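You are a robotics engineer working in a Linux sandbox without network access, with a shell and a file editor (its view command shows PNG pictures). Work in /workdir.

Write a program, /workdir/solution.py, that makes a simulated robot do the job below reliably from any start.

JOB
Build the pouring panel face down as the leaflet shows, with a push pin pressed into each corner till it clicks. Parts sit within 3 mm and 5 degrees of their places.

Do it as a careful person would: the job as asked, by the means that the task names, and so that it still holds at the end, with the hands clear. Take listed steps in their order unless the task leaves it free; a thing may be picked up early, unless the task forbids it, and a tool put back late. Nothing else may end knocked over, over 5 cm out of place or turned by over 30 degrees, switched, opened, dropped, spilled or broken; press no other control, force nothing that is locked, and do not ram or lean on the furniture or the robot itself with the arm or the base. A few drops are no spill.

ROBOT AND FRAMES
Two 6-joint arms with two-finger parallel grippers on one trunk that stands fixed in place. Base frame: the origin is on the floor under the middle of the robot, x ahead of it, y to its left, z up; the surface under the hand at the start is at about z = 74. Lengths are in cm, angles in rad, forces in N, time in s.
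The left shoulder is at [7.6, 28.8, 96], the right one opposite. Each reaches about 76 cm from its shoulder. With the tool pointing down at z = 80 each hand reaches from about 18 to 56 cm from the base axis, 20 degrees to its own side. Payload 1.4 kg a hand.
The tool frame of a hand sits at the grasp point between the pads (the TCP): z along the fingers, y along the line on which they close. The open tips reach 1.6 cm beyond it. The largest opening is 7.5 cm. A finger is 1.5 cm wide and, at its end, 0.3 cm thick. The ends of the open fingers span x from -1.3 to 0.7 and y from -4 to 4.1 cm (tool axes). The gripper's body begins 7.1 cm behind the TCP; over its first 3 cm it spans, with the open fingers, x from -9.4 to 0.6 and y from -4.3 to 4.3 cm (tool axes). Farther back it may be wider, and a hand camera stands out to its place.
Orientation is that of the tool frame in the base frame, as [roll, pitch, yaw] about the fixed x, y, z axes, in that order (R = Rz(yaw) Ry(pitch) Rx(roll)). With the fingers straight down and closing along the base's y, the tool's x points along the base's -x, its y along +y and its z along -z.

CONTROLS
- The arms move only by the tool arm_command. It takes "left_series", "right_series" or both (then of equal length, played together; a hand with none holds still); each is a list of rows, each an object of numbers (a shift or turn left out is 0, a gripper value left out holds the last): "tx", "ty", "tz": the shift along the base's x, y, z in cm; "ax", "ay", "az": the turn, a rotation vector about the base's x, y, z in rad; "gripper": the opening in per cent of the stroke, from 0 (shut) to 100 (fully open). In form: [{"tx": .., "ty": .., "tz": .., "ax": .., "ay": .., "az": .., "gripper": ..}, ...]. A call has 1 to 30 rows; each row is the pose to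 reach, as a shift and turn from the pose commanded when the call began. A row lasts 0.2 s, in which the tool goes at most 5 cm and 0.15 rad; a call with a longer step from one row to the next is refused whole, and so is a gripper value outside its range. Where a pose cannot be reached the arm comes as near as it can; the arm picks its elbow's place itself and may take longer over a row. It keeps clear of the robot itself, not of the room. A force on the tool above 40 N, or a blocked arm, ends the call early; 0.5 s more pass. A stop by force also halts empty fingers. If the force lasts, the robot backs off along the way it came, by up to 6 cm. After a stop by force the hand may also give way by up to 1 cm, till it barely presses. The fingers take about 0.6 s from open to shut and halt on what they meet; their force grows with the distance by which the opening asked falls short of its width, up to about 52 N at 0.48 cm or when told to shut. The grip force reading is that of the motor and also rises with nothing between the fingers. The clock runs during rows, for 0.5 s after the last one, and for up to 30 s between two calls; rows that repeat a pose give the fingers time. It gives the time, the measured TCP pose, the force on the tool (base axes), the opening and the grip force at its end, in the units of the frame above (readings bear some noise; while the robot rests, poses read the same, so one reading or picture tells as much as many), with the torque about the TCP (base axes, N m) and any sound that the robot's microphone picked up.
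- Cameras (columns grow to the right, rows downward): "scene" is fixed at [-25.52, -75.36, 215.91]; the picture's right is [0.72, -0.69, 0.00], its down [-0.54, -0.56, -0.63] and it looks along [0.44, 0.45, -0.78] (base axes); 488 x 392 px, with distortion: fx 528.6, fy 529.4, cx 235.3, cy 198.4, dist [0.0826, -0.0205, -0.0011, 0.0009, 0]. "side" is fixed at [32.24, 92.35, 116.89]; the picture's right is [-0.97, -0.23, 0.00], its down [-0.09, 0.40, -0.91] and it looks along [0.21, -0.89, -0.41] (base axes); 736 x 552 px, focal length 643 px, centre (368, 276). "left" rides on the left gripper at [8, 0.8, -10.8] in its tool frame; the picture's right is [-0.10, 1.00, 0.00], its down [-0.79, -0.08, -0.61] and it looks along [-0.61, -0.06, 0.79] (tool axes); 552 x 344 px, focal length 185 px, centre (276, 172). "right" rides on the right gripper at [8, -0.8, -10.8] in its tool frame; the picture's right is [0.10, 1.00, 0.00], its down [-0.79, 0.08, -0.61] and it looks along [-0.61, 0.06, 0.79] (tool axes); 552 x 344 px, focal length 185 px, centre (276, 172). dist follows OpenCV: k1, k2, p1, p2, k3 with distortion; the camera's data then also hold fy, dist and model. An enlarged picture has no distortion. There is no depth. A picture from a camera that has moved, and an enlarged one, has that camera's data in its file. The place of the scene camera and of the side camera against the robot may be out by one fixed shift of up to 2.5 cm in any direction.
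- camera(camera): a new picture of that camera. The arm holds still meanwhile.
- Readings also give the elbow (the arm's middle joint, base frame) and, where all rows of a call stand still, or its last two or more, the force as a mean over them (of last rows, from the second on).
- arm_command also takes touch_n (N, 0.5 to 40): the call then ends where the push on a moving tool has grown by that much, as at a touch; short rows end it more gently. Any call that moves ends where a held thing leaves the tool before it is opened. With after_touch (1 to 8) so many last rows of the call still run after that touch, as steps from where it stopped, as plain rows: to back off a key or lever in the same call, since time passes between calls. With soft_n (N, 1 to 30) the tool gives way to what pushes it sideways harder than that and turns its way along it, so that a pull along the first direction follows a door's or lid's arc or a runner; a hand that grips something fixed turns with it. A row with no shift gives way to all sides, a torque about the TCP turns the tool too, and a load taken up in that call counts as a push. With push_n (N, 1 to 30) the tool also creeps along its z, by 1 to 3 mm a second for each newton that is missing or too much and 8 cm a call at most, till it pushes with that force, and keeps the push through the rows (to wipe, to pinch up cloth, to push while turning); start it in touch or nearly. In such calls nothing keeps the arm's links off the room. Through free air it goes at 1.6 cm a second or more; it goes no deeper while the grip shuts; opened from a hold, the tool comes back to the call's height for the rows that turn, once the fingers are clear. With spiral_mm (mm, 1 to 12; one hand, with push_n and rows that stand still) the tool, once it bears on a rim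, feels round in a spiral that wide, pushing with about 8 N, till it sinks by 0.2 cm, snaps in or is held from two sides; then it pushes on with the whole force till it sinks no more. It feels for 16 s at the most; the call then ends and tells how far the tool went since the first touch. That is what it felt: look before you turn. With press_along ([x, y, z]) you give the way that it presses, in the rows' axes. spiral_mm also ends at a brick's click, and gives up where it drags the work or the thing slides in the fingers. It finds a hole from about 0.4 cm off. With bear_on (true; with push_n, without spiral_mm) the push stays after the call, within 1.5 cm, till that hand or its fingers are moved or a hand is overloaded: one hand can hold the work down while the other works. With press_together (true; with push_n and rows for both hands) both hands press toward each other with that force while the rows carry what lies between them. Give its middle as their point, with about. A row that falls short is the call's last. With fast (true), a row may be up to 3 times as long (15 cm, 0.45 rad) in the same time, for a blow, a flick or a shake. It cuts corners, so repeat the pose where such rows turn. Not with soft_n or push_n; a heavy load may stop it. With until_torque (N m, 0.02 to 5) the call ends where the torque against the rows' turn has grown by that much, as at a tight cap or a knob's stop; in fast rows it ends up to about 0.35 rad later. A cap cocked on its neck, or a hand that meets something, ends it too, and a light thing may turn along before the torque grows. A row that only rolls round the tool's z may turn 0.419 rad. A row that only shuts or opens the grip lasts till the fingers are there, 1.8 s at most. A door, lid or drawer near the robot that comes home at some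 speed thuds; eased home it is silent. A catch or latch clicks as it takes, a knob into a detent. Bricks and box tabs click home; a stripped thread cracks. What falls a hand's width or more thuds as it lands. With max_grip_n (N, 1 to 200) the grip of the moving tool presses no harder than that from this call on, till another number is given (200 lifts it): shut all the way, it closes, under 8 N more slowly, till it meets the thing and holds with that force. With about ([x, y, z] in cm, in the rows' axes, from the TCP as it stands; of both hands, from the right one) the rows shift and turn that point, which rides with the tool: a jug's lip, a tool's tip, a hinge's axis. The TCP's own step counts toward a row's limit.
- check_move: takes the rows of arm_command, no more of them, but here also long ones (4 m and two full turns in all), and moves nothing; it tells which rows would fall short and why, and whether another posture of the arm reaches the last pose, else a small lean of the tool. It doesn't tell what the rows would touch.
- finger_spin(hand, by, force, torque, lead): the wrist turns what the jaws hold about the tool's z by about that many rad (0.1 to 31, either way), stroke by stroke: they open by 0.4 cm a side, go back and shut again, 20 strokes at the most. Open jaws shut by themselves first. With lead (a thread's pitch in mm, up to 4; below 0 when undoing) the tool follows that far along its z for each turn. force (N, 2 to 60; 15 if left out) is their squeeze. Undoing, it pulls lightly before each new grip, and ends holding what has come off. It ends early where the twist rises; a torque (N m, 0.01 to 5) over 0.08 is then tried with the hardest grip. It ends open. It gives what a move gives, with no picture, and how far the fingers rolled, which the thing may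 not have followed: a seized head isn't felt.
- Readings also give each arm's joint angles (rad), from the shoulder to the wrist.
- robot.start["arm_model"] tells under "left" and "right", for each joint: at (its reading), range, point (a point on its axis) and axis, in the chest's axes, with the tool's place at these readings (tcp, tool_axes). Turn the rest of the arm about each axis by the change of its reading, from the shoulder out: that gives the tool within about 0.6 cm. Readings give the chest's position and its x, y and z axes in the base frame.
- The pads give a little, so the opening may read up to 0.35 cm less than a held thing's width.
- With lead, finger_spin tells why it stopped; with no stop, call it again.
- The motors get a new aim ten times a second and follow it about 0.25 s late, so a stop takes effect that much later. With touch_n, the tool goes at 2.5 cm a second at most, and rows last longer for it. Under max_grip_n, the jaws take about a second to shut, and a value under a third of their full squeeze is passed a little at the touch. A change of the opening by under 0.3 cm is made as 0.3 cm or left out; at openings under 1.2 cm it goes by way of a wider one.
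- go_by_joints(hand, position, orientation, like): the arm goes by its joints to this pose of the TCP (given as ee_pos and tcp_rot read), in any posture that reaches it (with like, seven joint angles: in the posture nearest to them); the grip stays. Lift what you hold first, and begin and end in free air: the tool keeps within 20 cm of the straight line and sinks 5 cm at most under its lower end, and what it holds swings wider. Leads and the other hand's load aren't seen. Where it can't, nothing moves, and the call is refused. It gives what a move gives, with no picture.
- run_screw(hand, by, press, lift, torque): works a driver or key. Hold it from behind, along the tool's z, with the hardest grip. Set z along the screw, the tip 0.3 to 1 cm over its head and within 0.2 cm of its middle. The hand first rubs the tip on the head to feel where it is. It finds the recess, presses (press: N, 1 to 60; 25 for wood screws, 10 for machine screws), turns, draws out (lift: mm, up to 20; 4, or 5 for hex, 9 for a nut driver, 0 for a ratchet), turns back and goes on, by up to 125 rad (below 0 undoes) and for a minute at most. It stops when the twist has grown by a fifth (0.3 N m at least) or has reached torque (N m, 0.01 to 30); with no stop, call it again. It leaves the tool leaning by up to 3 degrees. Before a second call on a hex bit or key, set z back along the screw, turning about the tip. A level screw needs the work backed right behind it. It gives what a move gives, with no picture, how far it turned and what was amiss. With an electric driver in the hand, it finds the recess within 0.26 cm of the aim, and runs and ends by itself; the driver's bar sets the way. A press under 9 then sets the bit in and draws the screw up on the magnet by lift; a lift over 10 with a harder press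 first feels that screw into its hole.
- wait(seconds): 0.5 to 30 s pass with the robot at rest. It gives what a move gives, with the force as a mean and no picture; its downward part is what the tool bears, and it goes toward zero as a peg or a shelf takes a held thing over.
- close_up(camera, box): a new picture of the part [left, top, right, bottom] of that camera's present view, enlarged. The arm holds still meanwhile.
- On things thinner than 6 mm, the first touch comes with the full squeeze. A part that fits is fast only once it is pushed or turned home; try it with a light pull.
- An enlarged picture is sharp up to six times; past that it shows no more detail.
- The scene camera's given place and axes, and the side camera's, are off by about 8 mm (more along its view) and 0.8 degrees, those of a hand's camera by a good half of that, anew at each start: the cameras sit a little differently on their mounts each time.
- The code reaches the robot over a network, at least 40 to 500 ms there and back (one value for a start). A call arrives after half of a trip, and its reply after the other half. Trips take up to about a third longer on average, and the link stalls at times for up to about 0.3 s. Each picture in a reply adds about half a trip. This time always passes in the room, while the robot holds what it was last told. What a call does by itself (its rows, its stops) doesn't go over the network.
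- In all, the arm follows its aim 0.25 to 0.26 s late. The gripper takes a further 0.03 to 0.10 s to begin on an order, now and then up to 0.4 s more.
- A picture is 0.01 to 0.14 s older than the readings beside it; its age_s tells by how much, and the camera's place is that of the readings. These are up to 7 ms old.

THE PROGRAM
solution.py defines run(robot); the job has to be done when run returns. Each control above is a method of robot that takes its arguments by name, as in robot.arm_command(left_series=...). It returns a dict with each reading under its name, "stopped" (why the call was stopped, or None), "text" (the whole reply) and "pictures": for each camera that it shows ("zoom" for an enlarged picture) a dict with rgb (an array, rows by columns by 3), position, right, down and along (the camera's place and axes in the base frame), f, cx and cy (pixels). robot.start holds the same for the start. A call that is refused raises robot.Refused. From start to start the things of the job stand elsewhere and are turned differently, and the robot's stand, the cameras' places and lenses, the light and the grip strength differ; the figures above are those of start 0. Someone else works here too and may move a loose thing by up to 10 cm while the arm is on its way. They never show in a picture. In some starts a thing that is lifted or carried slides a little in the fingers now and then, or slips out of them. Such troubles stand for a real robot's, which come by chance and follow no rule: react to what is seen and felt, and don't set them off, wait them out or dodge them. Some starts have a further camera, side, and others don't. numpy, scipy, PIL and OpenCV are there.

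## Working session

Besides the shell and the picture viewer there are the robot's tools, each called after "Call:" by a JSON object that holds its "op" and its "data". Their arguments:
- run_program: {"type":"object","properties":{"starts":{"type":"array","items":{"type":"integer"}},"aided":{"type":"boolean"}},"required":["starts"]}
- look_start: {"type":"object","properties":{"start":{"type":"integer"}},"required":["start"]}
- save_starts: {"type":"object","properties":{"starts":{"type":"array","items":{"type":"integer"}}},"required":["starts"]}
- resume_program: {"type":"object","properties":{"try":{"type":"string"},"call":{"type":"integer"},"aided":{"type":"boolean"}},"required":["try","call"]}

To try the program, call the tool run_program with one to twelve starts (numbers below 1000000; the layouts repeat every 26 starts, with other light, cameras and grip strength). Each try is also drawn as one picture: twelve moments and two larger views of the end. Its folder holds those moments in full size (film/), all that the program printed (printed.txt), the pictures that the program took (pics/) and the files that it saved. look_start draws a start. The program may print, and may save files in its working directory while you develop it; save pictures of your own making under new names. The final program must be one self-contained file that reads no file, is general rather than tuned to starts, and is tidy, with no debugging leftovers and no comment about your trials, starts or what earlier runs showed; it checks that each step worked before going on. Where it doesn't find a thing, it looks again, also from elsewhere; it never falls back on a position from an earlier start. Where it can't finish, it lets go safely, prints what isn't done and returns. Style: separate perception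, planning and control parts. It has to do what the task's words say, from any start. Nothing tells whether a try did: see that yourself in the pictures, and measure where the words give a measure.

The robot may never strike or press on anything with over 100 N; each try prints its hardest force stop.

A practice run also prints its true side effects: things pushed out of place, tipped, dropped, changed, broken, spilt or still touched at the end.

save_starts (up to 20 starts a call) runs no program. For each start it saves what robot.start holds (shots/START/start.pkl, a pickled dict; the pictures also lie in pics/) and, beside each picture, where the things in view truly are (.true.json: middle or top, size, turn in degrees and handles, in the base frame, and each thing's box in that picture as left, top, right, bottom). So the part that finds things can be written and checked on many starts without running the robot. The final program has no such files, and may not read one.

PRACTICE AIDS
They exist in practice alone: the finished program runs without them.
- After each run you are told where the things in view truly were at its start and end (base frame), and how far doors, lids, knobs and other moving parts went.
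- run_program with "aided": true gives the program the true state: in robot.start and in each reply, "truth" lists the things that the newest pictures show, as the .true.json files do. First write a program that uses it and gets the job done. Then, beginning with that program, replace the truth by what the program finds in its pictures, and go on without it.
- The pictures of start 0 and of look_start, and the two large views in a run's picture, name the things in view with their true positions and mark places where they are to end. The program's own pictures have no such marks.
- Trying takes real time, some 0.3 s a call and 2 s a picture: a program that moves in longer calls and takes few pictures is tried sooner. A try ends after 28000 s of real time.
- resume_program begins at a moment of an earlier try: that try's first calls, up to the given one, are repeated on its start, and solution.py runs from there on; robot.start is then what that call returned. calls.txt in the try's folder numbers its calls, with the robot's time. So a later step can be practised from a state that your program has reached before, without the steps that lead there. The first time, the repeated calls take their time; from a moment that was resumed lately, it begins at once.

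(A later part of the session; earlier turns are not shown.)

View /workdir/tmp/p.png

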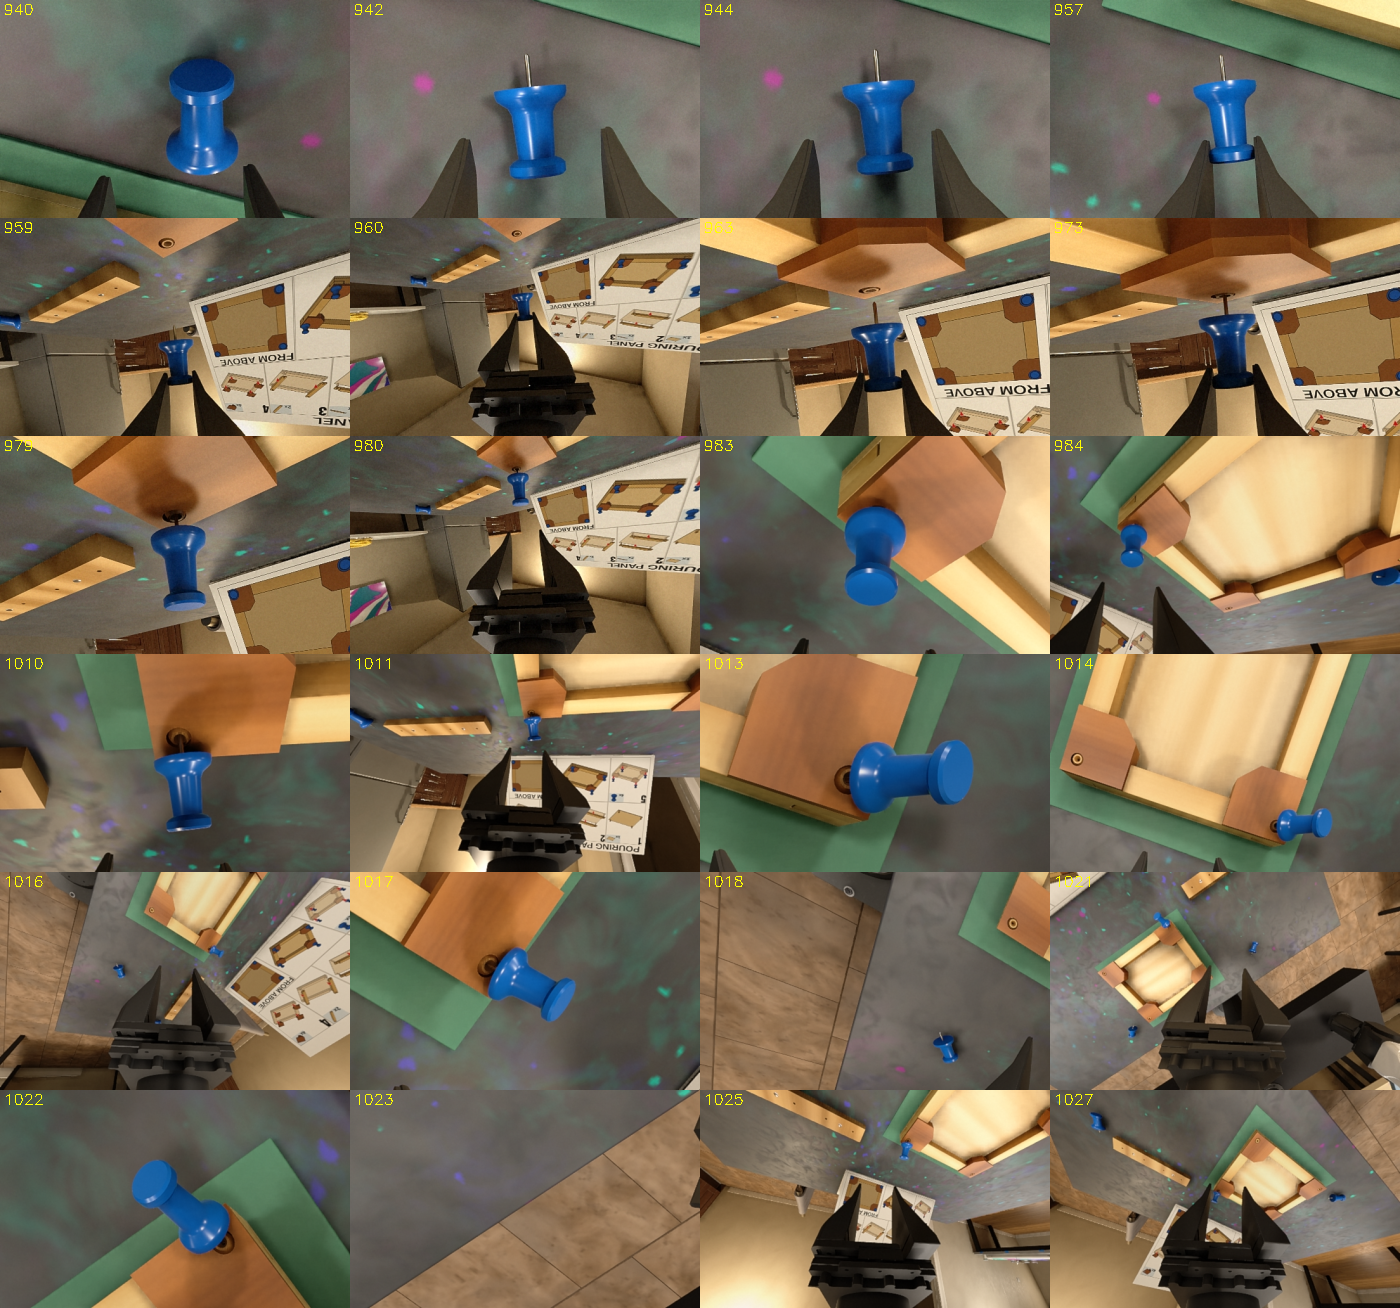

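```bash
cd /workdir && cat src/b_shapes.py
```

```text
TABLE, MAT, WOOD, DOWEL, CHERRY, BLUE, STEEL, HAND, HOLE, CARD = range(10)


class Shape:
    """Convex solids, with the edges of them that a camera can see."""

    def __init__(self, name):
        self.name = name
        self.solids = []     # (face normals, face offsets, material, middle, radius)
        self.corners = []    # the solids' vertices
        self.lines = []      # (from, to)
        self.rings = []      # (middle, radius, is a hole); their axis is z
        self.cones = []      # (x, y, lower (radius, z), upper (radius, z))

    def solid(self, points, material):
        points = np.array(points, float)
        faces = np.unique(ConvexHull(points).equations.round(7), axis=0)
        middle = (points.min(0) + points.max(0)) / 2
        self.solids.append((faces[:, :3], -faces[:, 3], material, middle, norm(points - middle).max()))
        self.corners.append(points)

    def prism(self, outline, low, high, material):
        self.solid([(x, y, z) for x, y in outline for z in (low, high)], material)
        for a, b in zip(outline, outline[1:] + outline[:1]):
            for line in (((*a, low), (*b, low)), ((*a, high), (*b, high)), ((*a, low), (*a, high))):
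                self.lines.append(np.array(line, float))

    def box(self, x0, x1, y0, y1, low, high, material):
        self.prism([(x0, y0), (x1, y0), (x1, y1), (x0, y1)], low, high, material)

    def turned(self, x, y, profile, material):
        """A convex body of revolution; profile lists (radius, z)."""
        around = np.arange(20) * np.pi / 10
        self.solid([(x + r * np.cos(a), y + r * np.sin(a), z) for r, z in profile for a in around], material)
        self.cones += [(x, y, *pair) for pair in zip(profile, profile[1:])]

    def ring(self, x, y, z, radius, hole=False):
        self.rings.append((np.array([x, y, z], float), radius, hole))

    def edge_points(self, eye, spacing):
        """Points on the edges as seen from eye, their tangents, and which lie on a hole's rim."""
        lines = list(self.lines)
        for x, y, (r0, z0), (r1, z1) in self.cones:
            away = eye - (x, y, z0)
            cosine = (r0 + (r1 - r0) / (z1 - z0) * away[2]) / max(norm(away[:2]), 1e-6)
            if abs(cosine) < 0.9:
                for a in np.arctan2(away[1], away[0]) + np.arccos(cosine) * np.array([1, -1]):
                    lines.append(np.array([(x + r * np.cos(a), y + r * np.sin(a), z) for r, z in ((r0, z0), (r1, z1))]))
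        points, tangents, holes = [], [], []
        for a, b in lines:
            n = int(np.clip(round(norm(b - a) / spacing), 1, 150))
            points.append(a + np.outer((np.arange(n) + 0.5) / n, b - a))
            tangents.append(np.tile(unit(b - a), (n, 1)))
            holes.append(np.zeros(n, bool))
        for middle, radius, hole in self.rings:
            n = int(np.clip(2 * np.pi * radius / spacing, 10, 48))
            a = np.arange(n) * 2 * np.pi / n
            points.append(middle + radius * np.c_[np.cos(a), np.sin(a), 0 * a])
            tangents.append(np.c_[-np.sin(a), np.cos(a), 0 * a])
            holes.append(np.full(n, hole))
        return np.vstack(points), np.vstack(tangents), np.concatenate(holes)

    def cast(self, eye, rays, shrink=0.0):
        """Where rays from eye first meet the shape (in ray lengths), the material and the normal there."""
        first = np.full(len(rays), np.inf)
        material = np.zeros(len(rays), int)
        normal = np.zeros((len(rays), 3))
        heading = unit(rays)
        for normals, offsets, stuff, middle, radius in self.solids:
            to_middle = middle - eye
            near = np.flatnonzero(to_middle @ to_middle - (heading @ to_middle) ** 2 < (radius + abs(shrink)) ** 2)
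            if not len(near):
                continue
            slope = rays[near] @ normals.T + 1e-12
            reach = (offsets - shrink - normals @ eye) / slope
            entries = np.where(slope < 0, reach, -np.inf)
            entry = entries.max(1)
            hit = (entry < np.where(slope > 0, reach, np.inf).min(1)) & (entry > 0) & (entry < first[near])
            first[near[hit]] = entry[hit]
            material[near[hit]] = stuff
            normal[near[hit]] = normals[entries[hit].argmax(1)]
        return first, material, normal

    def distance(self, points):
        """How far points lie outside the shape; near its corners a little less than that."""
        return np.min([(points @ normals.T - offsets).max(1) for normals, offsets, *_ in self.solids], axis=0)

    def bounds(self):
        corners = np.vstack(self.corners)
        return corners.min(0), corners.max(0)

    def middle(self):
        return np.mean(self.bounds, 0)

    def skin(self):
        """Points all over the surface, closer together on small solids."""
        found = []
        for corners, (*_, radius) in zip(self.corners, self.solids):
            spacing = 0.45 if radius < 3 else 0.9
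            points = [corners]
            for triangle in corners[ConvexHull(corners).simplices]:
                count = int(norm(triangle - np.roll(triangle, 1, 0)).max() / spacing * 2) + 2
                u, v = grid(*[np.linspace(0, 1, count)] * 2)
                points.append(np.c_[u, v, 1 - u - v][u + v < 1.001] @ triangle)
            points = np.vstack(points)
            points = points[np.unique(np.round(points / spacing), axis=0, return_index=True)[1]]
            found += [points, corners[:12]]
        return np.vstack(found)


TABLE_Z = 74.0
MAT_THICK = 0.3
PANEL_HALF = np.array([10.15, 12.7])
PANEL_THICK = 0.6
PANEL_Z = TABLE_Z + MAT_THICK + PANEL_THICK
BAR_HALF_WIDTH = 1.2
BAR_HEIGHT = 2.0
DOWELS = (PANEL_HALF - BAR_HALF_WIDTH) * [(1, 1), (-1, 1), (-1, -1), (1, -1)]
DOWEL_RADIUS = 0.49
DOWEL_HEIGHT = 2.5
HOLE_RADIUS = 0.54
BLOCK_HALF = 2.8
BLOCK_PLATE = 0.5
BLOCK_HEIGHT = 1.9
BLOCK_HOLE = np.array([-1.6, -1.6, BLOCK_HEIGHT])
NEEDLE = 1.2
PIN_HEIGHT = 3.09
PIN_RADIUS = 1.29
PIN_HEAD = np.array([0, 0, 2.82])
PIN_WIDTH = 2.0
PIN_SLOPE = 5.4 * DEG
LEAFLET_HALF = 21
LEAFLET_NEAREST = 16    # behind the panel's middle
LEAFLET_TOP = (15.2, 26.4)
FINGER_TIP = 1.52
FULL_GAP = 7.5


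def panel_shape():
    """Origin: the middle of the upper face; y runs along the long sides."""
    shape = Shape('panel')
    shape.box(-PANEL_HALF[0], PANEL_HALF[0], -PANEL_HALF[1], PANEL_HALF[1], -PANEL_THICK, 0, WOOD)
    for x, y in DOWELS:
        shape.turned(x, y, [(DOWEL_RADIUS, 0), (DOWEL_RADIUS, DOWEL_HEIGHT - 0.2), (0.36, DOWEL_HEIGHT)], DOWEL)
        shape.ring(x, y, 0, DOWEL_RADIUS)
        shape.ring(x, y, DOWEL_HEIGHT, 0.26, hole=True)
    return shape


def mat_shape():
    shape = Shape('mat')
    shape.box(-13, 13, -15.5, 15.5, 0, MAT_THICK, MAT)
    return shape


def bar_shape(name, half, lap_below):
    """Origin: the middle of the underside; x runs along the bar."""
    shape = Shape(name)
    w, shoulder = BAR_HALF_WIDTH, half - 2 * BAR_HALF_WIDTH
    low, high = (0, BAR_HEIGHT / 2) if lap_below else (BAR_HEIGHT / 2, BAR_HEIGHT)
    shape.box(-half, half, -w, w, low, high, WOOD)
    shape.box(-shoulder, shoulder, -w, w, BAR_HEIGHT - high, BAR_HEIGHT - low, WOOD)
    for x in (w - half, half - w):
        shape.ring(x, 0, high, HOLE_RADIUS, hole=True)
        shape.ring(x, 0, low, HOLE_RADIUS, hole=True)
    return shape


def block_shape():
    """Origin: under the middle of the plate, level with the foot's sole; the hole lies toward -x, -y."""
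    shape = Shape('corner block')
    h, cut, inner = BLOCK_HALF, 1.2, -0.35
    shape.prism([(-h, -h), (h, -h), (h, cut), (cut, h), (-h, h)], BLOCK_HEIGHT - BLOCK_PLATE, BLOCK_HEIGHT, CHERRY)
    shape.prism([(inner, inner), (h, inner), (h, cut), (cut, h), (inner, h)], 0, BLOCK_HEIGHT - BLOCK_PLATE, CHERRY)
    shape.ring(*BLOCK_HOLE, HOLE_RADIUS, hole=True)
    shape.ring(*BLOCK_HOLE[:2], BLOCK_HEIGHT - BLOCK_PLATE, HOLE_RADIUS, hole=True)
    return shape


def pin_shape():
    """Origin: the root of the needle; z runs from there to the head."""
    shape = Shape('push pin')
    shape.turned(0, 0, [(PIN_RADIUS, 0), (PIN_RADIUS, 0.16), (1.21, 0.34), (0.75, 0.75)], BLUE)
    shape.turned(0, 0, [(0.75, 0.75), (0.65, 2.4)], BLUE)
    shape.turned(0, 0, [(0.65, 2.4), (1.01, 2.65), (1.01, 2.99), (0.89, PIN_HEIGHT)], BLUE)
    shape.turned(0, 0, [(0.09, -NEEDLE), (0.09, 0)], STEEL)
    for radius, z in ((PIN_RADIUS, 0), (PIN_RADIUS, 0.16), (1.01, 2.65), (1.01, 2.99), (0.89, PIN_HEIGHT)):
        shape.ring(0, 0, z, radius)
    return shape


def rack_shape():
    shape = Shape('rack')
    shape.box(-11, 11, -1.8, 1.8, 0, 1.6, WOOD)
    return shape


def leaflet_shape():
    """Origin: the middle of the front foot; the board leans back along x."""
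    shape = Shape('leaflet')
    corners = [(x, y, z) for x, z in ((0, 0), LEAFLET_TOP, (18.5, 0)) for y in (-LEAFLET_HALF, LEAFLET_HALF)]
    shape.solid(corners, CARD)
    board = np.array(corners)[[0, 1, 3, 2]]
    shape.lines += zip(board, np.roll(board, 1, 0))
    return shape


def block_of(name, *limits):
    shape = Shape(name)
    shape.box(*limits, HAND)
    return shape


def stand_shape():
    """The robot's own stand and the feet of its arms, with the room that it keeps around them; in the base frame."""
    shape = Shape('stand')
    profile = (-20, 70), (17.5, 70), (17.5, 85), (15, 90), (-20, 90)
    shape.solid([(x, y, z) for x, z in profile for y in (-45, 45)], HAND)
    for y in (-29, 29):
        shape.turned(7, y, [(7, 90), (7, 101)], HAND)
    return shape


@functools.lru_cache(maxsize=None)
def hand_shape(gap, side):
    """The gripper and its camera in the tool frame; side is -1 for the left hand and 1 for the right."""
    shape = Shape('hand')
    tip = [(0.73, FINGER_TIP, 0.25), (-0.45, FINGER_TIP, 0.25), (0.73, -1.3, 0.65), (-3.1, -1.3, 0.65)]
    root = tip[2:] + [(0.73, -5.4, 2.4), (-9.2, -5.5, 2.4), (0.73, -7, 2.4), (-9.2, -7, 2.4)]
    for outward, outline in itertools.product((-1, 1), (tip, root)):
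        shape.solid([(x, outward * (gap / 2 + y), z) for x, z, thick in outline for y in (0, thick)], HAND)
    shape.solid(list(itertools.product((-9.4, 0.7), (-4.3, 4.3), (-9.2, -6.4))), HAND)
    shape.solid(list(itertools.product((-7.3, -1.5), (-2.9, 2.9), (-14.3, -9.2))), HAND)
    shape.solid(list(itertools.product((7.7, 10.3), np.array([-1.4, 1.4]) - 0.8 * side, (-13.6, -10.9))), HAND)
    return shape


PANEL = panel_shape()
MAT_SHAPE = mat_shape()
LONG_BAR = bar_shape('long bar', PANEL_HALF[1], True)
SHORT_BAR = bar_shape('short bar', PANEL_HALF[0], False)
BLOCK = block_shape()
PIN = pin_shape()
RACK = rack_shape()
LEAFLET = leaflet_shape()
STAND = stand_shape()
BARS = (LONG_BAR, SHORT_BAR)
PARTS = {LONG_BAR: 2, SHORT_BAR: 2, BLOCK: 4, PIN: 4}


def lying_pin(x, y, level, yaw):
    """A pin on its side with its middle over x, y and its head toward yaw."""
    middle = flat_pose(x, y, level + PIN_RADIUS - 1.5 * PIN_SLOPE, yaw)
    return middle @ make_pose(rot_y(np.pi / 2 + PIN_SLOPE)) @ make_pose(at=(0, 0, -1.5))


def rested(shape, rot):
    """The pose in which a shape, so turned, touches level ground with its middle over the origin."""
    x, y, _ = rot @ shape.middle
    return make_pose(rot, (-x, -y, -(np.vstack(shape.corners) @ rot[2]).min()))


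class Body:
    """A shape at a pose."""

    def __init__(self, shape, pose=np.eye(4)):
        self.shape = shape
        self.base = None    # the body or hand that this one rides on
        self.pose = pose

    @property
    def pose(self):
        return self.local if self.base is None else self.base.pose @ self.local

    @pose.setter
    def pose(self, pose):
        self.local = pose if self.base is None else inverse(self.base.pose) @ pose

    def ride_on(self, base):
        pose = self.pose
        self.base = base
        self.pose = pose

    @property
    def middle(self):
        return carry(self.pose, self.shape.middle)

    def cast(self, eye, rays, shrink=0.0):
        pose = self.pose
        rot = pose[:3, :3]
        first, material, normal = self.shape.cast((eye - pose[:3, 3]) @ rot, rays @ rot, shrink)
        return first, material, normal @ rot.T

    def clearance(self, points, within):
        """How near the points come to the body, or within if none comes that near."""
        pose = self.pose
        local = (points - pose[:3, 3]) @ pose[:3, :3]
        low, high = self.shape.bounds
        local = local[((local > low - within) & (local < high + within)).all(1)]
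        return min(within, self.shape.distance(local).min()) if len(local) else within

    def corners(self):
        return carry(self.pose, np.vstack(self.shape.corners))


def cast_all(bodies, eye, rays, shrink=0.0):
    first = np.full(len(rays), np.inf)
    material = np.full(len(rays), TABLE)
    normal = np.tile(UP, (len(rays), 1))
    for body in bodies:
        reach, stuff, face = body.cast(eye, rays, shrink)
        nearer = reach < first
        first[nearer], material[nearer], normal[nearer] = reach[nearer], stuff[nearer], face[nearer]
    return first, material, normal


def level_of(bodies, places):
    """The height of the uppermost body at each place, or of the table."""
    eye = np.r_[np.mean(places, 0)[:2], 1e4]
    rays = np.c_[places[:, :2], np.full(len(places), TABLE_Z)] - eye
    return 1e4 + np.minimum(cast_all(bodies, eye, rays)[0], 1) * rays[:, 2]


class Scene:
    """What is known to stand where."""

    def __init__(self):
        self.things = []
        self.guards = []                # spaces to keep out of
        self.panel = self.mat = None
        self.panel_lost = False
        self.doubted = None             # a part on the panel that wants a second look
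        self.extent = None              # points that are surely on the table
        self.last_seen = {}             # by shape: where a part went missing

    def forget(self, part):
        self.things.remove(part)
        self.last_seen[part.shape] = part.middle

    def without(self, *bodies):
        return [thing for thing in self.things if thing not in bodies]

    def parts(self, shape):
        return [thing for thing in self.things if thing.shape is shape]

    def missing(self, shape):
        return len(self.parts(shape)) < PARTS.get(shape, 1)

    def surveyed(self):
        return self.extent is not None

    def mounted(self, shape):
        return [part for part in self.parts(shape) if part.base is self.panel]

    def loose(self, shape):
        return [part for part in self.parts(shape) if part.base is not self.panel]

    def lying(self):
        return [thing for thing in self.things if thing.shape in PARTS and thing.base is None]

    def due(self):
        """The kind of part that is to be mounted next."""
        return next((shape for shape, count in PARTS.items() if len(self.mounted(shape)) < count), None)

    def on_panel(self, part):
        """Whether any of a part is over the panel or right beside it."""
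        points = carry(inverse(self.panel.pose) @ part.pose, part.shape.skin)
        return np.all(np.abs(points[:, :2]) < PANEL_HALF + 0.5, axis=1).any()

    @staticmethod
    def beside(part, others):
        return any(other.clearance(carry(part.pose, part.shape.skin), 4.0) < 4.0 for other in others)

    def assembly(self):
        return [self.panel] + [thing for thing in self.things if thing.base is self.panel]

    def clearance(self, points, *ignored):
        """How near the points come to anything, up to 2 cm; the leaflet is given a wider berth."""
        gaps = [points[:, 2].min() - TABLE_Z]
        for body in self.guards + self.without(*ignored):
            berth = 1.0 if body.shape is LEAFLET else 0.0
            gaps.append(body.clearance(points, 2 + berth) - berth)
        return min(gaps)

    def room(self, points, *ignored):
        """How near the points come to a thing other than the table and the mat, up to 2 cm."""
        return min(thing.clearance(points, 2.0) for thing in self.without(self.mat, *ignored))


class Relief:
    """The height of whatever is uppermost, as a map of the table."""

    STEP = 0.4
    PLACES = level_map(np.arange(10, 94, STEP), np.arange(-70, 82, STEP), TABLE_Z)

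    def __init__(self, bodies):
        self.heights = np.float32(level_of(bodies, self.PLACES.reshape(-1, 3)).reshape(self.PLACES.shape[:2]))

    @classmethod
    def cells(cls, points):
        index = np.round((points - cls.PLACES[0, 0])[..., :2] / cls.STEP).astype(int)
        return tuple(np.moveaxis(np.clip(index, 0, np.subtract(cls.PLACES.shape[:2], 1)), -1, 0))

    def around(self, within, extreme=cv2.dilate):
        """The map of the greatest height, or with erode the least, that near to each place."""
        width = 2 * round(within / self.STEP) + 1
        return extreme(self.heights, cv2.getStructuringElement(cv2.MORPH_ELLIPSE, (width, width)))
```

```bash
cd /workdir && cat src/c_fit.py | sed -n 95,300p
```

```text
                    cv2.fillConvexPoly(mask, cv2.convexHull(np.int32(np.clip(pixels, -3e4, 3e4).round())), 1)
        return cv2.dilate(mask, np.ones((2 * margin + 1,) * 2))


class Matches:
    """The visible edge points of some bodies in one view, with the picture's edges near each."""

    CHOICES = 4

    def __init__(self, view, fitted, scene, reach, step=5.0):
        self.view = view
        eye = view.camera.pose[:3, 3]
        points, tangents, holes, owner = [], [], [], []
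        for index, body in enumerate(fitted):
            local_eye = carry(inverse(body.pose), eye)
            p, t, h = body.shape.edge_points(local_eye, step * max(norm(local_eye), 8) / view.focal)
            points.append(carry(body.pose, p))
            tangents.append(t @ body.pose[:3, :3].T)
            holes.append(h)
            owner.append(np.full(len(p), index))
        points, tangents, holes, owner = map(np.concatenate, (points, tangents, holes, owner))
        pixels, depth = view.project(points)
        along = view.project(points + 0.01 * tangents)[0] - pixels
        keep = np.flatnonzero((depth > NEAREST) & view.inside(pixels, 4) & (norm(along) > 0.002 * view.focal / depth))
        scene = list(scene) + view.camera.bodies()
        keep = keep[cast_all(scene, eye, points[keep] - eye, shrink=0.02)[0] > 0.998]
        along = unit(along[keep])
        across = np.c_[-along[:, 1], along[:, 0]]
        offset = np.maximum(1.2, 0.04 * view.focal / depth[keep])[:, None] * across
        (far0, side0, face0), (far1, side1, face1) = (
            cast_all(scene, eye, view.rays(pixels[keep] + sign * offset)) for sign in (-1, 1))
        seam = (side0 == side1) & (((face0 * face1).sum(1) > 0.95) | (side0 == BLUE)) & ~holes[keep]
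        apart = np.abs(np.minimum(far0, 500) - np.minimum(far1, 500)) > 0.6
        good = (side0 != HAND) & (side1 != HAND) & (apart | ~seam)
        self.sides = np.c_[side0, side1][good]
        keep = keep[good]
        self.points, self.pixels, self.owner, self.holes = points[keep], pixels[keep], owner[keep], holes[keep]
        self.sides[self.holes] = HOLE
        self.across = across[good]
        self.trust = np.where(seam[good], 0.3, 1.0)
        local = carry(inverse(view.camera.pose), self.points)
        slope = np.c_[self.across, -(self.across * local[:, :2]).sum(1) / local[:, 2]]
        self.gradient = view.focal / local[:, 2:] * slope @ view.camera.pose[:3, :3].T
        self.offsets = self.weights = np.zeros((0, self.CHOICES))
        if len(keep):
            self.search(int(np.ceil(reach)) + 3, along[good])

    def search(self, reach, along):
        steps = np.arange(-reach, reach + 1)
        line = self.pixels[:, None] + steps[:, None] * self.across[:, None]
        strips = [self.view.colours(line + k * along[:, None]) for k in (-1.5, 0, 1.5)]
        rgb = sum(strips) / 3
        slope = np.zeros_like(rgb)
        slope[:, 1:-1] = (rgb[:, 2:] - rgb[:, :-2]) / 2
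        steep, change = norm(slope), norm(slope / np.sqrt(rgb + 8)) / 2
        skew = norm(np.sqrt(strips[2] + 8) - np.sqrt(strips[0] + 8)) / 3
        kinds = colour_kinds(rgb, self.view.gain)
        rows = np.arange(len(rgb))
        suits = np.zeros_like(change)
        suits[:, 2:-2] = kinds[rows, :-4, self.sides[:, 0]] * kinds[rows, 4:, self.sides[:, 1]]
        before, after = np.roll(steep, 1, 1), np.roll(steep, -1, 1)
        peak = (steep > before) & (steep >= after) & self.view.inside(line, 1)
        weight = peak * suits * change ** 2 / (change ** 2 + 0.25 ** 2) * soft(change - skew, 0, 0.6 * change + 1e-6)
        weight *= soft(change, 0.05, 0.12)
        fine = steps + 0.5 * (before - after) / np.minimum(before - 2 * steep + after, -1e-6)
        best = np.argsort(-weight, axis=1)[:, :self.CHOICES]
        self.offsets = np.clip(np.take_along_axis(fine, best, 1), -reach, reach)
        self.weights = np.take_along_axis(weight, best, 1)

    def pull(self, pose, mask=True):
        """How the edge points move across their edges, in pixels, with a step of pose."""
        rows = np.c_[self.gradient, np.cross(self.points - pose[:3, 3], self.gradient)]
        return rows * np.broadcast_to(mask, len(rows))[:, None]


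def spread(shift, turn, lift=None, tilt=None):
    """A pose's covariance: sideways shift, turn about z, and shift along z and tilt where they differ."""
    lift, tilt = shift if lift is None else lift, turn if tilt is None else tilt
    return np.diag(np.square([shift, shift, lift, tilt, tilt, turn]))


def lying(shift, turn):
    return spread(shift, turn, 0.003, 0.0003)


def spread_in(frame, shifts, turns, pose):
    """The covariance of a pose that may shift along and turn about the axes of another frame."""
    axes = frame[:3, :3]
    slope = np.block([[axes, np.cross(axes.T, pose[:3, 3] - frame[:3, 3]).T], [0 * axes, axes]]) * np.r_[shifts, turns]
    return slope @ slope.T


class Fit:
    """Moves cameras and bodies till the bodies' edges lie on those in the pictures.

    free maps each camera or body that may move to the covariance of its present pose.
    """

    PIXEL_NOISE = 1.0
    CLUTTER = 0.12

    def __init__(self, views, fitted, scene, free, reach, guesses=0):
        self.views, self.fitted, self.scene = views, list(fitted), scene
        self.things = list(free)
        self.prior = np.zeros((6 * len(free),) * 2)
        for k, thing in enumerate(self.things):
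            self.prior[6 * k:6 * k + 6, 6 * k:6 * k + 6] = np.linalg.inv(free[thing])
        self.moved = np.zeros(len(self.prior))
        while True:
            last = reach <= 3
            self.measure(reach, 5.0 if reach < 8 else 8.0)
            step = self.solve(reach, guesses)
            for k, thing in enumerate(self.things):
                thing.pose = nudged(thing.pose, step[6 * k:6 * k + 6])
            self.moved += step
            if last:
                break
            reach, guesses = max(3, reach / 2.5), 0
        miss = self.offsets - (self.rows @ step)[:, None]
        self.agree = (soft(self.weights, 0.05, 0.4) * np.exp(-0.5 * (miss / 0.9) ** 2)).max(1, initial=0)
        self.covariance = np.linalg.inv(self.information)

    def measure(self, reach, step):
        self.matches = [Matches(view, self.fitted, self.scene, reach, step) for view in self.views]
        blocks = []
        for match in self.matches:
            row = []
            for thing in self.things:
                if isinstance(thing, Camera):
                    row.append(-match.pull(thing.pose, thing is match.view.camera))
                else:
                    moves = np.array([thing in (body, body.base) for body in self.fitted])
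                    row.append(match.pull(thing.pose, moves[match.owner]))
            blocks.append(np.hstack(row))
        self.rows = np.vstack(blocks)
        for name in ('offsets', 'weights', 'trust', 'owner', 'holes'):
            setattr(self, name, np.concatenate([getattr(match, name) for match in self.matches]))

    def likeness(self, step, blur):
        miss = self.offsets - (self.rows @ step)[:, None]
        return self.weights * np.exp(-0.5 * (miss / blur) ** 2)

    def merit(self, step, blur):
        total = self.moved + step
        return self.trust @ np.log(self.CLUTTER + self.likeness(step, blur).sum(1)) - total @ self.prior @ total

    def descend(self, step, blur):
        while True:
            blur = max(blur, 0.6)
            for _ in range(2):
                like = self.likeness(step, blur)
                like *= (self.trust / (self.CLUTTER + like.sum(1)))[:, None] / max(blur, self.PIXEL_NOISE) ** 2
                self.information = self.prior + self.rows.T @ (self.rows * like.sum(1)[:, None])
                step = np.linalg.solve(self.information,
                                       self.rows.T @ (like * self.offsets).sum(1) - self.prior @ self.moved)
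            if blur <= 0.6:
                return step
            blur /= 1.35

    def solve(self, reach, guesses):
        still = np.zeros(len(self.prior))
        found = [self.descend(still, blur) for blur in (reach / 2, reach / 6)]
        if guesses and len(self.rows):
            draws = np.random.default_rng(0).multivariate_normal(still, np.linalg.inv(self.prior), guesses)
            found += self.descend_from(draws, reach / 6, 6)
            found += self.descend_from(self.slides(self.best_of(found), reach), max(reach / 20, 1), 3)
        return self.best_of(found)

    def descend_from(self, steps, blur, count):
        return [self.descend(step, blur) for step in sorted(steps, key=lambda step: -self.merit(step, blur))[:count]]

    def best_of(self, steps):
        return self.descend(max(steps, key=lambda step: self.merit(step, 0.9)), 0.6)

    def slides(self, step, reach):
        """Steps either way from step, along the direction that the edges matched so far leave most open."""
        way = eigh(self.rows.T @ self.rows, self.information)[1][:, -1]
        return step + np.outer(np.linspace(-reach, reach, 41), way / max(np.abs(self.rows @ way).max(), 1e-6))

    def support(self, *bodies):
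        """The share of these bodies' (or all) visible edges that the pictures show, and how many points that is."""
        mine = self.trust * np.isin(self.owner, [self.fitted.index(body) for body in bodies or self.fitted])
        return float(mine @ self.agree / max(mine.sum(), 1)), float(mine @ self.agree)

    def misses(self, body, share):
        """Whether the pictures show the place of a body well, but less than that share of its edges."""
        mine = self.trust * (self.owner == self.fitted.index(body))
        return mine.sum() > 50 and mine @ self.agree < share * mine.sum()

    def doubt(self, thing):
        k = 6 * self.things.index(thing)
        return self.covariance[k:k + 6, k:k + 6]


def align(views, scene, free, slack, fitted=None):
    """A fit that looks for edges up to slack cm from where they are expected."""
    bodies = fitted or list(free)
    reaches = [max(slack * view.focal / max(norm(view.camera.pose[:3, 3] - body.middle), 12) for body in bodies)
               for view in views]
    if max(reaches) > 50:
        small = [view.shrunk(reach / 30) if reach > 30 else view for view, reach in zip(views, reaches)]
        Fit(small, bodies, scene, free, 30, guesses=80)
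        return Fit(views, bodies, scene, free, 7.5)
    return Fit(views, bodies, scene, free, max(*reaches, 6), guesses=80)
```

```bash
cd /workdir && cat src/d_find.py
```

```text
CELL = 0.3
TABLE_GREY = 90     # the brightness to which pictures of the table are brought
LIKELY, SURE = 0.62, 0.85
EDGE_STEP = 0.5     # the change in the root of brightness, from cell to cell, that is half sure to be an edge

Lead = collections.namedtuple('Lead', 'promise shape place yaw')


def level_pose(shape, x=0, y=0, level=0, yaw=0):
    """A thing lying at rest."""
    return lying_pin(x, y, level, yaw) if shape is PIN else flat_pose(x, y, level, yaw)


# The other ways in which a part can come to lie.
ODD_RESTS = {shape: [rested(shape, rot_x(roll * DEG)) for roll in (90, -90, 180)] for shape in BARS}
ODD_RESTS[BLOCK] = [rested(BLOCK, turn(angle * DEG))
                    for turn, angle in ((rot_y, -29.7), (rot_x, 29.7), (rot_y, 90), (rot_x, -90), (rot_x, 180))]
ODD_RESTS[PIN] = [inverse(level_pose(PIN))]


def upright(body):
    return body.pose[2, 2] > 0.8


def look_alikes(shape, things):
    """The things against which a shape does not stand out."""
    return [thing for thing in things if thing.shape is LEAFLET
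            or (thing.shape is not MAT_SHAPE and (thing.shape is PIN) == (shape is PIN))]


def colour_map(view, shape, hiding, unknown):
    """How well each pixel suits a shape, or unknown where the hand or these things are; a block shows on pale wood."""
    rgb = view.image * view.gain
    suits = colour_kinds(rgb, view.gain)[..., BLUE if shape is PIN else WOOD]
    pale = [thing for thing in hiding if shape is BLOCK and thing.shape in (PANEL, *BARS)]
    if pale:
        redness = (rgb[..., 0] - rgb[..., 1]) / np.maximum(rgb[..., 0] - rgb[..., 2], 10)
        suits = np.where(view.cover(pale, 1), suits * soft(redness, 0.42, 0.56), suits)
    hidden = view.cover(view.camera.bodies() + [thing for thing in hiding if thing not in pale], 1)
    return np.float32(np.where(hidden, unknown, suits))


@functools.lru_cache(maxsize=None)
def stencils(shape):
    """For a range of turns: the shape's footprint less a band around it."""
    turns = {PIN: range(0, 180, 45), BLOCK: range(0, 90, 10)}.get(shape, range(-90, 90, 4))
    corners = carry(level_pose(shape), np.vstack([c for c in shape.corners if np.ptp(c[:, 0]) > 0.3]))
    found = []
    for yaw in np.array(turns) * DEG:
        outline = (corners @ rot_z(yaw).T)[:, 1::-1] / CELL
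        half = np.ceil(np.abs(outline).max(0) + 2.2 / CELL).astype(int)
        inside = np.zeros(2 * half[::-1] + 1, np.uint8)
        cv2.fillConvexPoly(inside, cv2.convexHull(np.int32((outline + half) * 8)), 1, shift=3)
        away = cv2.distanceTransform(1 - inside, cv2.DIST_L2, 3) * CELL
        core = cv2.erode(inside, np.ones((3, 3)))
        band = (away > 0.6) & (away < 1.9)
        found.append((yaw, np.float32(core / core.sum() - band / band.sum())))
    return found


class Chart:
    """A picture redrawn as a map, as if all that it shows lay at one level."""

    def __init__(self, view, level):
        self.view = view
        self.places = level_map(np.arange(12, 92, CELL), np.arange(-65, 80, CELL), level)
        self.pixels, depth = view.project(self.places)
        steep = angle_between(view.camera.pose[:3, 3] - self.places, UP) < 66 * DEG
        self.shown = view.inside(self.pixels, 2) & (depth > NEAREST) & steep
        self.rgb = view.colours(self.pixels)

    def redrawn(self, picture, unknown=0):
        return np.where(self.shown, cv2.remap(picture, np.float32(self.pixels), None, cv2.INTER_LINEAR), unknown)

    def table_colour(self):
        """The table is the commonest of the dull colours below the camera."""
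        hand = self.redrawn(self.view.cover(self.view.camera.bodies(), 1), 1)
        rgb = self.rgb[(hand == 0) & (self.places[..., 0] > 25)]
        vivid = np.ptp(rgb, axis=1) / (rgb.sum(1) + 20)
        return np.median(rgb[vivid < np.quantile(vivid, 0.4)], axis=0)

    def leads(self, shape, scores, least):
        """The peaks in a map of scores for each of the shape's stencils, best first."""
        best, turns = np.max(scores, 0), np.argmax(scores, 0)
        peaks = np.argwhere((best > least) & (best == cv2.dilate(best, np.ones((15, 15)))))
        found = [Lead(best[k, n], shape, self.places[k, n], stencils(shape)[turns[k, n]][0]) for k, n in peaks]
        return sorted(found, key=lambda lead: -lead.promise)

    def by_colour(self, shape, hiding, least=0.52):
        """Where the map has a patch of the shape's colour and size."""
        suits = self.redrawn(colour_map(self.view, shape, hiding, 0.35), 0.35)
        return self.leads(shape, [cv2.filter2D(suits, -1, stencil) for _, stencil in stencils(shape)], least)

    def by_edges(self, bar, things, ground):
        """Where edges that none of the things accounts for run like the sides of a bar, on one thing as the ground."""
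        known = self.view.cover(self.view.camera.bodies())
        columns, rows = Matches(self.view, things, things, 0, 2).pixels.round().astype(int).T
        known[rows, columns] = 1
        fresh = self.redrawn(cv2.dilate(known, np.ones((5, 5))), 1) == 0
        along_x, along_y = np.gradient(np.sqrt(self.rgb), axis=(0, 1))
        slope = along_x + 1j * along_y
        heading = -fresh.astype(int) * (slope ** 2).sum(-1) / ((np.abs(slope) ** 2).sum(-1) + EDGE_STEP ** 2)
        on_ground = self.redrawn(self.view.cover([ground], 20)) > 0
        scores = []
        for yaw, stencil in stencils(bar):
            rim = cv2.dilate(np.float32(stencil > 0), np.ones((3, 3))) - (stencil > 0)
            runs = np.float32(np.maximum((heading * np.exp(-2j * yaw)).real, 0))
            scores.append(cv2.filter2D(runs, -1, rim / rim.sum()) * on_ground)
        return self.leads(bar, scores, 0.3)


def overlay(view, bodies, things, slack):
    """Shifts each body on its level to where its outline best covers its colour; tells how well each does."""
    small = view.shrunk(3)
    suits = colour_map(small, bodies[0].shape, look_alikes(bodies[0].shape, things), 0.5)
    scores = []
    for body in bodies:
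        pixel, depth = small.project(body.middle)
        scale = small.focal / max(depth, 8)
        inside = small.cover([body])
        band = cv2.dilate(inside, np.ones((2 * int(0.3 * scale) + 3,) * 2)) - inside
        pad = int(slack * scale) + 1
        stencil = np.float32(inside / max(inside.sum(), 1) - band / max(band.sum(), 1))
        score = cv2.matchTemplate(np.pad(suits, pad, constant_values=0.5), stencil, cv2.TM_CCORR)
        _, best, _, shift = cv2.minMaxLoc(score)
        body.pose = shifted(body.pose, small.on_level(pixel + shift - pad, body.middle[2]) - body.middle)
        scores.append(best)
    return np.array(scores)


def likeness(fit, body):
    """How well a fitted body explains the pictures, scaled to the contrast of its edges; holes count for a third."""
    share, count = fit.support(body)
    holes = fit.holes & (fit.owner == fit.fitted.index(body))
    share = share if holes.sum() < 6 else (2 * share + fit.agree[holes].mean()) / 3
    return share * soft(count, 10, 30) * {PIN: 1.2, BLOCK: 1.2, RACK: 0.82}.get(body.shape, 1)


def guesses_at(lead, eye, things, rests):
    """Groups of near guesses at the thing behind a lead, one group for each way that it may lie and face."""
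    shape, sight = lead.shape, eye + np.outer(np.linspace(0.8, 1.01, 40), lead.place - eye)
    floor = level_of(things, sight)
    k = np.argmax(sight[:, 2] < floor + 1.25)
    if shape is PIN:
        turns = np.arange(0, 360, 15).reshape(4, 6)
    else:
        turns = np.add.outer((0, 90, 180, 270), (-6, 0, 6)) if shape is BLOCK else [(-2, 0, 2)]
    return [[Body(shape, level_pose(shape, *sight[k, :2], floor[k], lead.yaw + turn * DEG) @ rest) for turn in group]
            for rest in rests for group in turns]


def uneven(body, things):
    """Whether there is a step in what lies under a body or right beside it."""
    away = carry(body.pose, body.shape.skin[::3]) - body.middle
    return np.ptp(level_of(things, body.middle + away + 0.4 * unit(away))) > 0.2


def let_down(body, things, eye):
    """Moves a body along its line of sight, and tilts it, till it rests on what lies under it."""
    for _ in range(2):
        middle = body.middle
        away = carry(body.pose, body.shape.skin[::2]) - middle
        above = middle[2] + away[:, 2] - level_of(things, middle + away - 0.3 * unit(away))
        rows = np.c_[np.ones(len(away)), away[:, 1], -away[:, 0]]
        lift, *tilt = linprog((1, 0, 0), -rows, above, bounds=[(None, None), (-0.22, 0.22), (-0.22, 0.22)]).x
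        moved = middle + lift * (middle - eye) / (middle - eye)[2]
        body.pose = make_pose(rot_of((*tilt, 0)), moved) @ shifted(body.pose, -middle)


def best_match(view, things, groups, slack, fresh=False):
    """Of groups of guesses at a thing that lies at rest, the likest one, fitted, and its likeness."""
    best, scores = [], []
    for group in groups:
        body = group[0]
        if len(group) > 1:
            overlay(view, group, things, slack)
            body = group[overlay(view, group, things, 0.6).argmax()]
        doubt = spread(0.25, 0.15, 0.12, 0.1) if body.shape is PIN else spread(0.5, 0.05, 0.12, 0.006)
        if body.shape is not PIN and uneven(body, things):
            doubt = spread(0.5, 0.05, 0.3, 0.04)
            if fresh:
                let_down(body, things, view.camera.pose[:3, 3])
        fit = align([view], things + [body], {body: doubt}, 0.5 if body.shape in (PIN, BLOCK) else 1.8)
        best.append(body)
        scores.append(likeness(fit, body))
    DEBUG('match', view, [best[np.argmax(scores)]], things, [(b.shape.name, s) for b, s in zip(best, scores)])
    body = best[np.argmax(scores)]
    if body.shape is PIN:
        body.pose = rolled(body.pose, (0, 1, 0) if upright(body) else np.cross(UP, body.pose[:3, 2]))
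    return body, max(scores)


def unhidden(view, body, things):
    """The share of a body that is in the picture with nothing before it."""
    points, eye = carry(body.pose, body.shape.skin[::4]), view.camera.pose[:3, 3]
    pixels, depth = view.project(points)
    others = view.camera.bodies() + [thing for thing in things if thing is not body]
    return np.mean(view.inside(pixels) & (depth > NEAREST) & (cast_all(others, eye, points - eye)[0] > 0.93))


def examine(hand, scene, leads, coloured):
    """The likest thing behind some rival leads, from a close picture, and its likeness.

    Once the work has begun, a part may have fallen and lie in any way. The close picture's colours line the guesses
    up only if the leads came by colour.
    """
    eye, lying = hand.camera().pose[:3, 3], scene.without(hand.load)

    def guesses(odd):
        groups = [group for lead in leads
                  for group in guesses_at(lead, eye, lying, ODD_RESTS.get(lead.shape, []) if odd else [np.eye(4)])]
        return groups if coloured else [group[1:2] for group in groups]

    usual, odd = guesses(False), guesses(True) * scene.surveyed()
    view = hand.look(np.vstack([group[0].corners() for group in usual + odd]), margin=1.5)
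    slack = 1.5 if leads[0].shape in (PIN, BLOCK) else 4.0
    body, score = best_match(view, lying, usual, slack, fresh=True)
    if odd:
        other, rival = best_match(view, lying, odd, slack, fresh=True)
        body, score = (other, rival - 0.05) if rival - 0.05 > score else (body, score)
    apart = (all(thing.clearance(body.middle[None], 1.0) > 0.3 for thing in lying)
             and scene.room(carry(body.pose, body.shape.skin)) > -0.6)
    return body, score if apart and unhidden(view, body, scene.things) > 0.9 else min(score, LIKELY)


def scan(hand, scene, enough):
    """Adds the things that the hand now sees to the scene, a missing part if its likeness is above enough.

    Gives places that want another look.
    """
    chart, unsure = Chart(hand.look(), TABLE_Z + 1.2), []

    def follow_up(leads, coloured):
        leads = sorted(leads, key=lambda lead: -lead.promise)
        while leads:
            promise, shape, place, yaw = leads[0]
            first = Body(shape, level_pose(shape, *place[:2], level_of(scene.without(hand.load), place[None])[0], yaw))
            rivals = [lead for lead in leads if (lead.shape is PIN) == (shape is PIN)
                      and first.clearance(np.array([[*lead.place[:2], first.middle[2]]]), 1.0) < 1.0]
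            leads = [lead for lead in leads if not any(lead is rival for rival in rivals)]
            if unhidden(chart.view, first, scene.things) < 0.8:
                unsure.extend([place] * int(promise > 0.62))
                continue
            body, score = examine(hand, scene, list({lead.shape: lead for lead in reversed(rivals)}.values()), coloured)
            needed = enough if body.shape in PARTS else LIKELY
            if score > (needed if scene.missing(body.shape) else SURE):
                scene.things.append(body)
            elif promise > 0.7 or score > 0.5:
                unsure.append(place)

    patches = [chart.by_colour(shape, look_alikes(shape, scene.things)) for shape in (*PARTS, RACK)]
    follow_up(sum(patches, []), coloured=True)
    for bar in BARS:
        if scene.surveyed() and scene.missing(bar):
            follow_up(chart.by_edges(bar, scene.things, scene.panel)[:3], coloured=False)
    return unsure


class LeafletFinder:
    """Adds up, picture by picture, where along each line behind the panel the table steps up to white paper."""

    ALONG = np.arange(-50, 51)

    def __init__(self, scene):
        self.scene, self.views = scene, []
        behind, yaw = grid(np.arange(LEAFLET_NEAREST, 38, 0.4), np.arange(-20, 21) * DEG)
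        self.lines = shifted(flat_pose(behind, 0, TABLE_Z, yaw), scene.panel.middle * (1, 1, 0))
        self.steps = np.zeros((len(self.lines), len(self.ALONG)))

    def add(self, view):
        hidden = view.cover(view.camera.bodies() + [self.scene.panel], 2)

        def sample(x):
            z = max(x, 0) * LEAFLET_TOP[1] / LEAFLET_TOP[0]
            pixels, depth = view.project(carry(self.lines, level_map([x], self.ALONG, z)[0]))
            shown = cv2.remap(1 - hidden, np.float32(pixels), None, cv2.INTER_NEAREST) * (depth > NEAREST)
            return np.where(shown[..., None] > 0, view.colours(pixels), np.nan)

        table = np.max([sample(x).max(-1) for x in (-1.4, -0.7)], 0)
        paper = np.max([sample(x).min(-1) for x in (0.3, 0.7, 1.1)], 0)
        self.steps += np.nan_to_num(soft(paper / (table + 2), 0.95, 1.2) - 0.5)
        self.views.append(view)

    def leaflet(self):
        """The leaflet, if the pictures so far show its front foot and where that ends; else None."""
        sums = cv2.blur(np.clip(self.steps, -1, 1), (2 * LEAFLET_HALF + 1, 1), borderType=cv2.BORDER_CONSTANT)
        line, k = np.unravel_index(sums.argmax(), sums.shape)
        rival = sums[line, np.abs(self.ALONG - self.ALONG[k]) > 5].max()
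        if sums.max() < 0.7 or sums.max() - rival < 0.06:
            return None
        leaflet = Body(LEAFLET, self.lines[line] @ flat_pose(0, self.ALONG[k], 0))
        align(self.views, self.scene.things + [leaflet], {leaflet: lying(0.6, 0.02)}, 1.5)
        DEBUG('match', self.views[-1], [leaflet], self.scene.things, [('s', sums.max()), ('r', sums.max() - rival)])
        return leaflet
```

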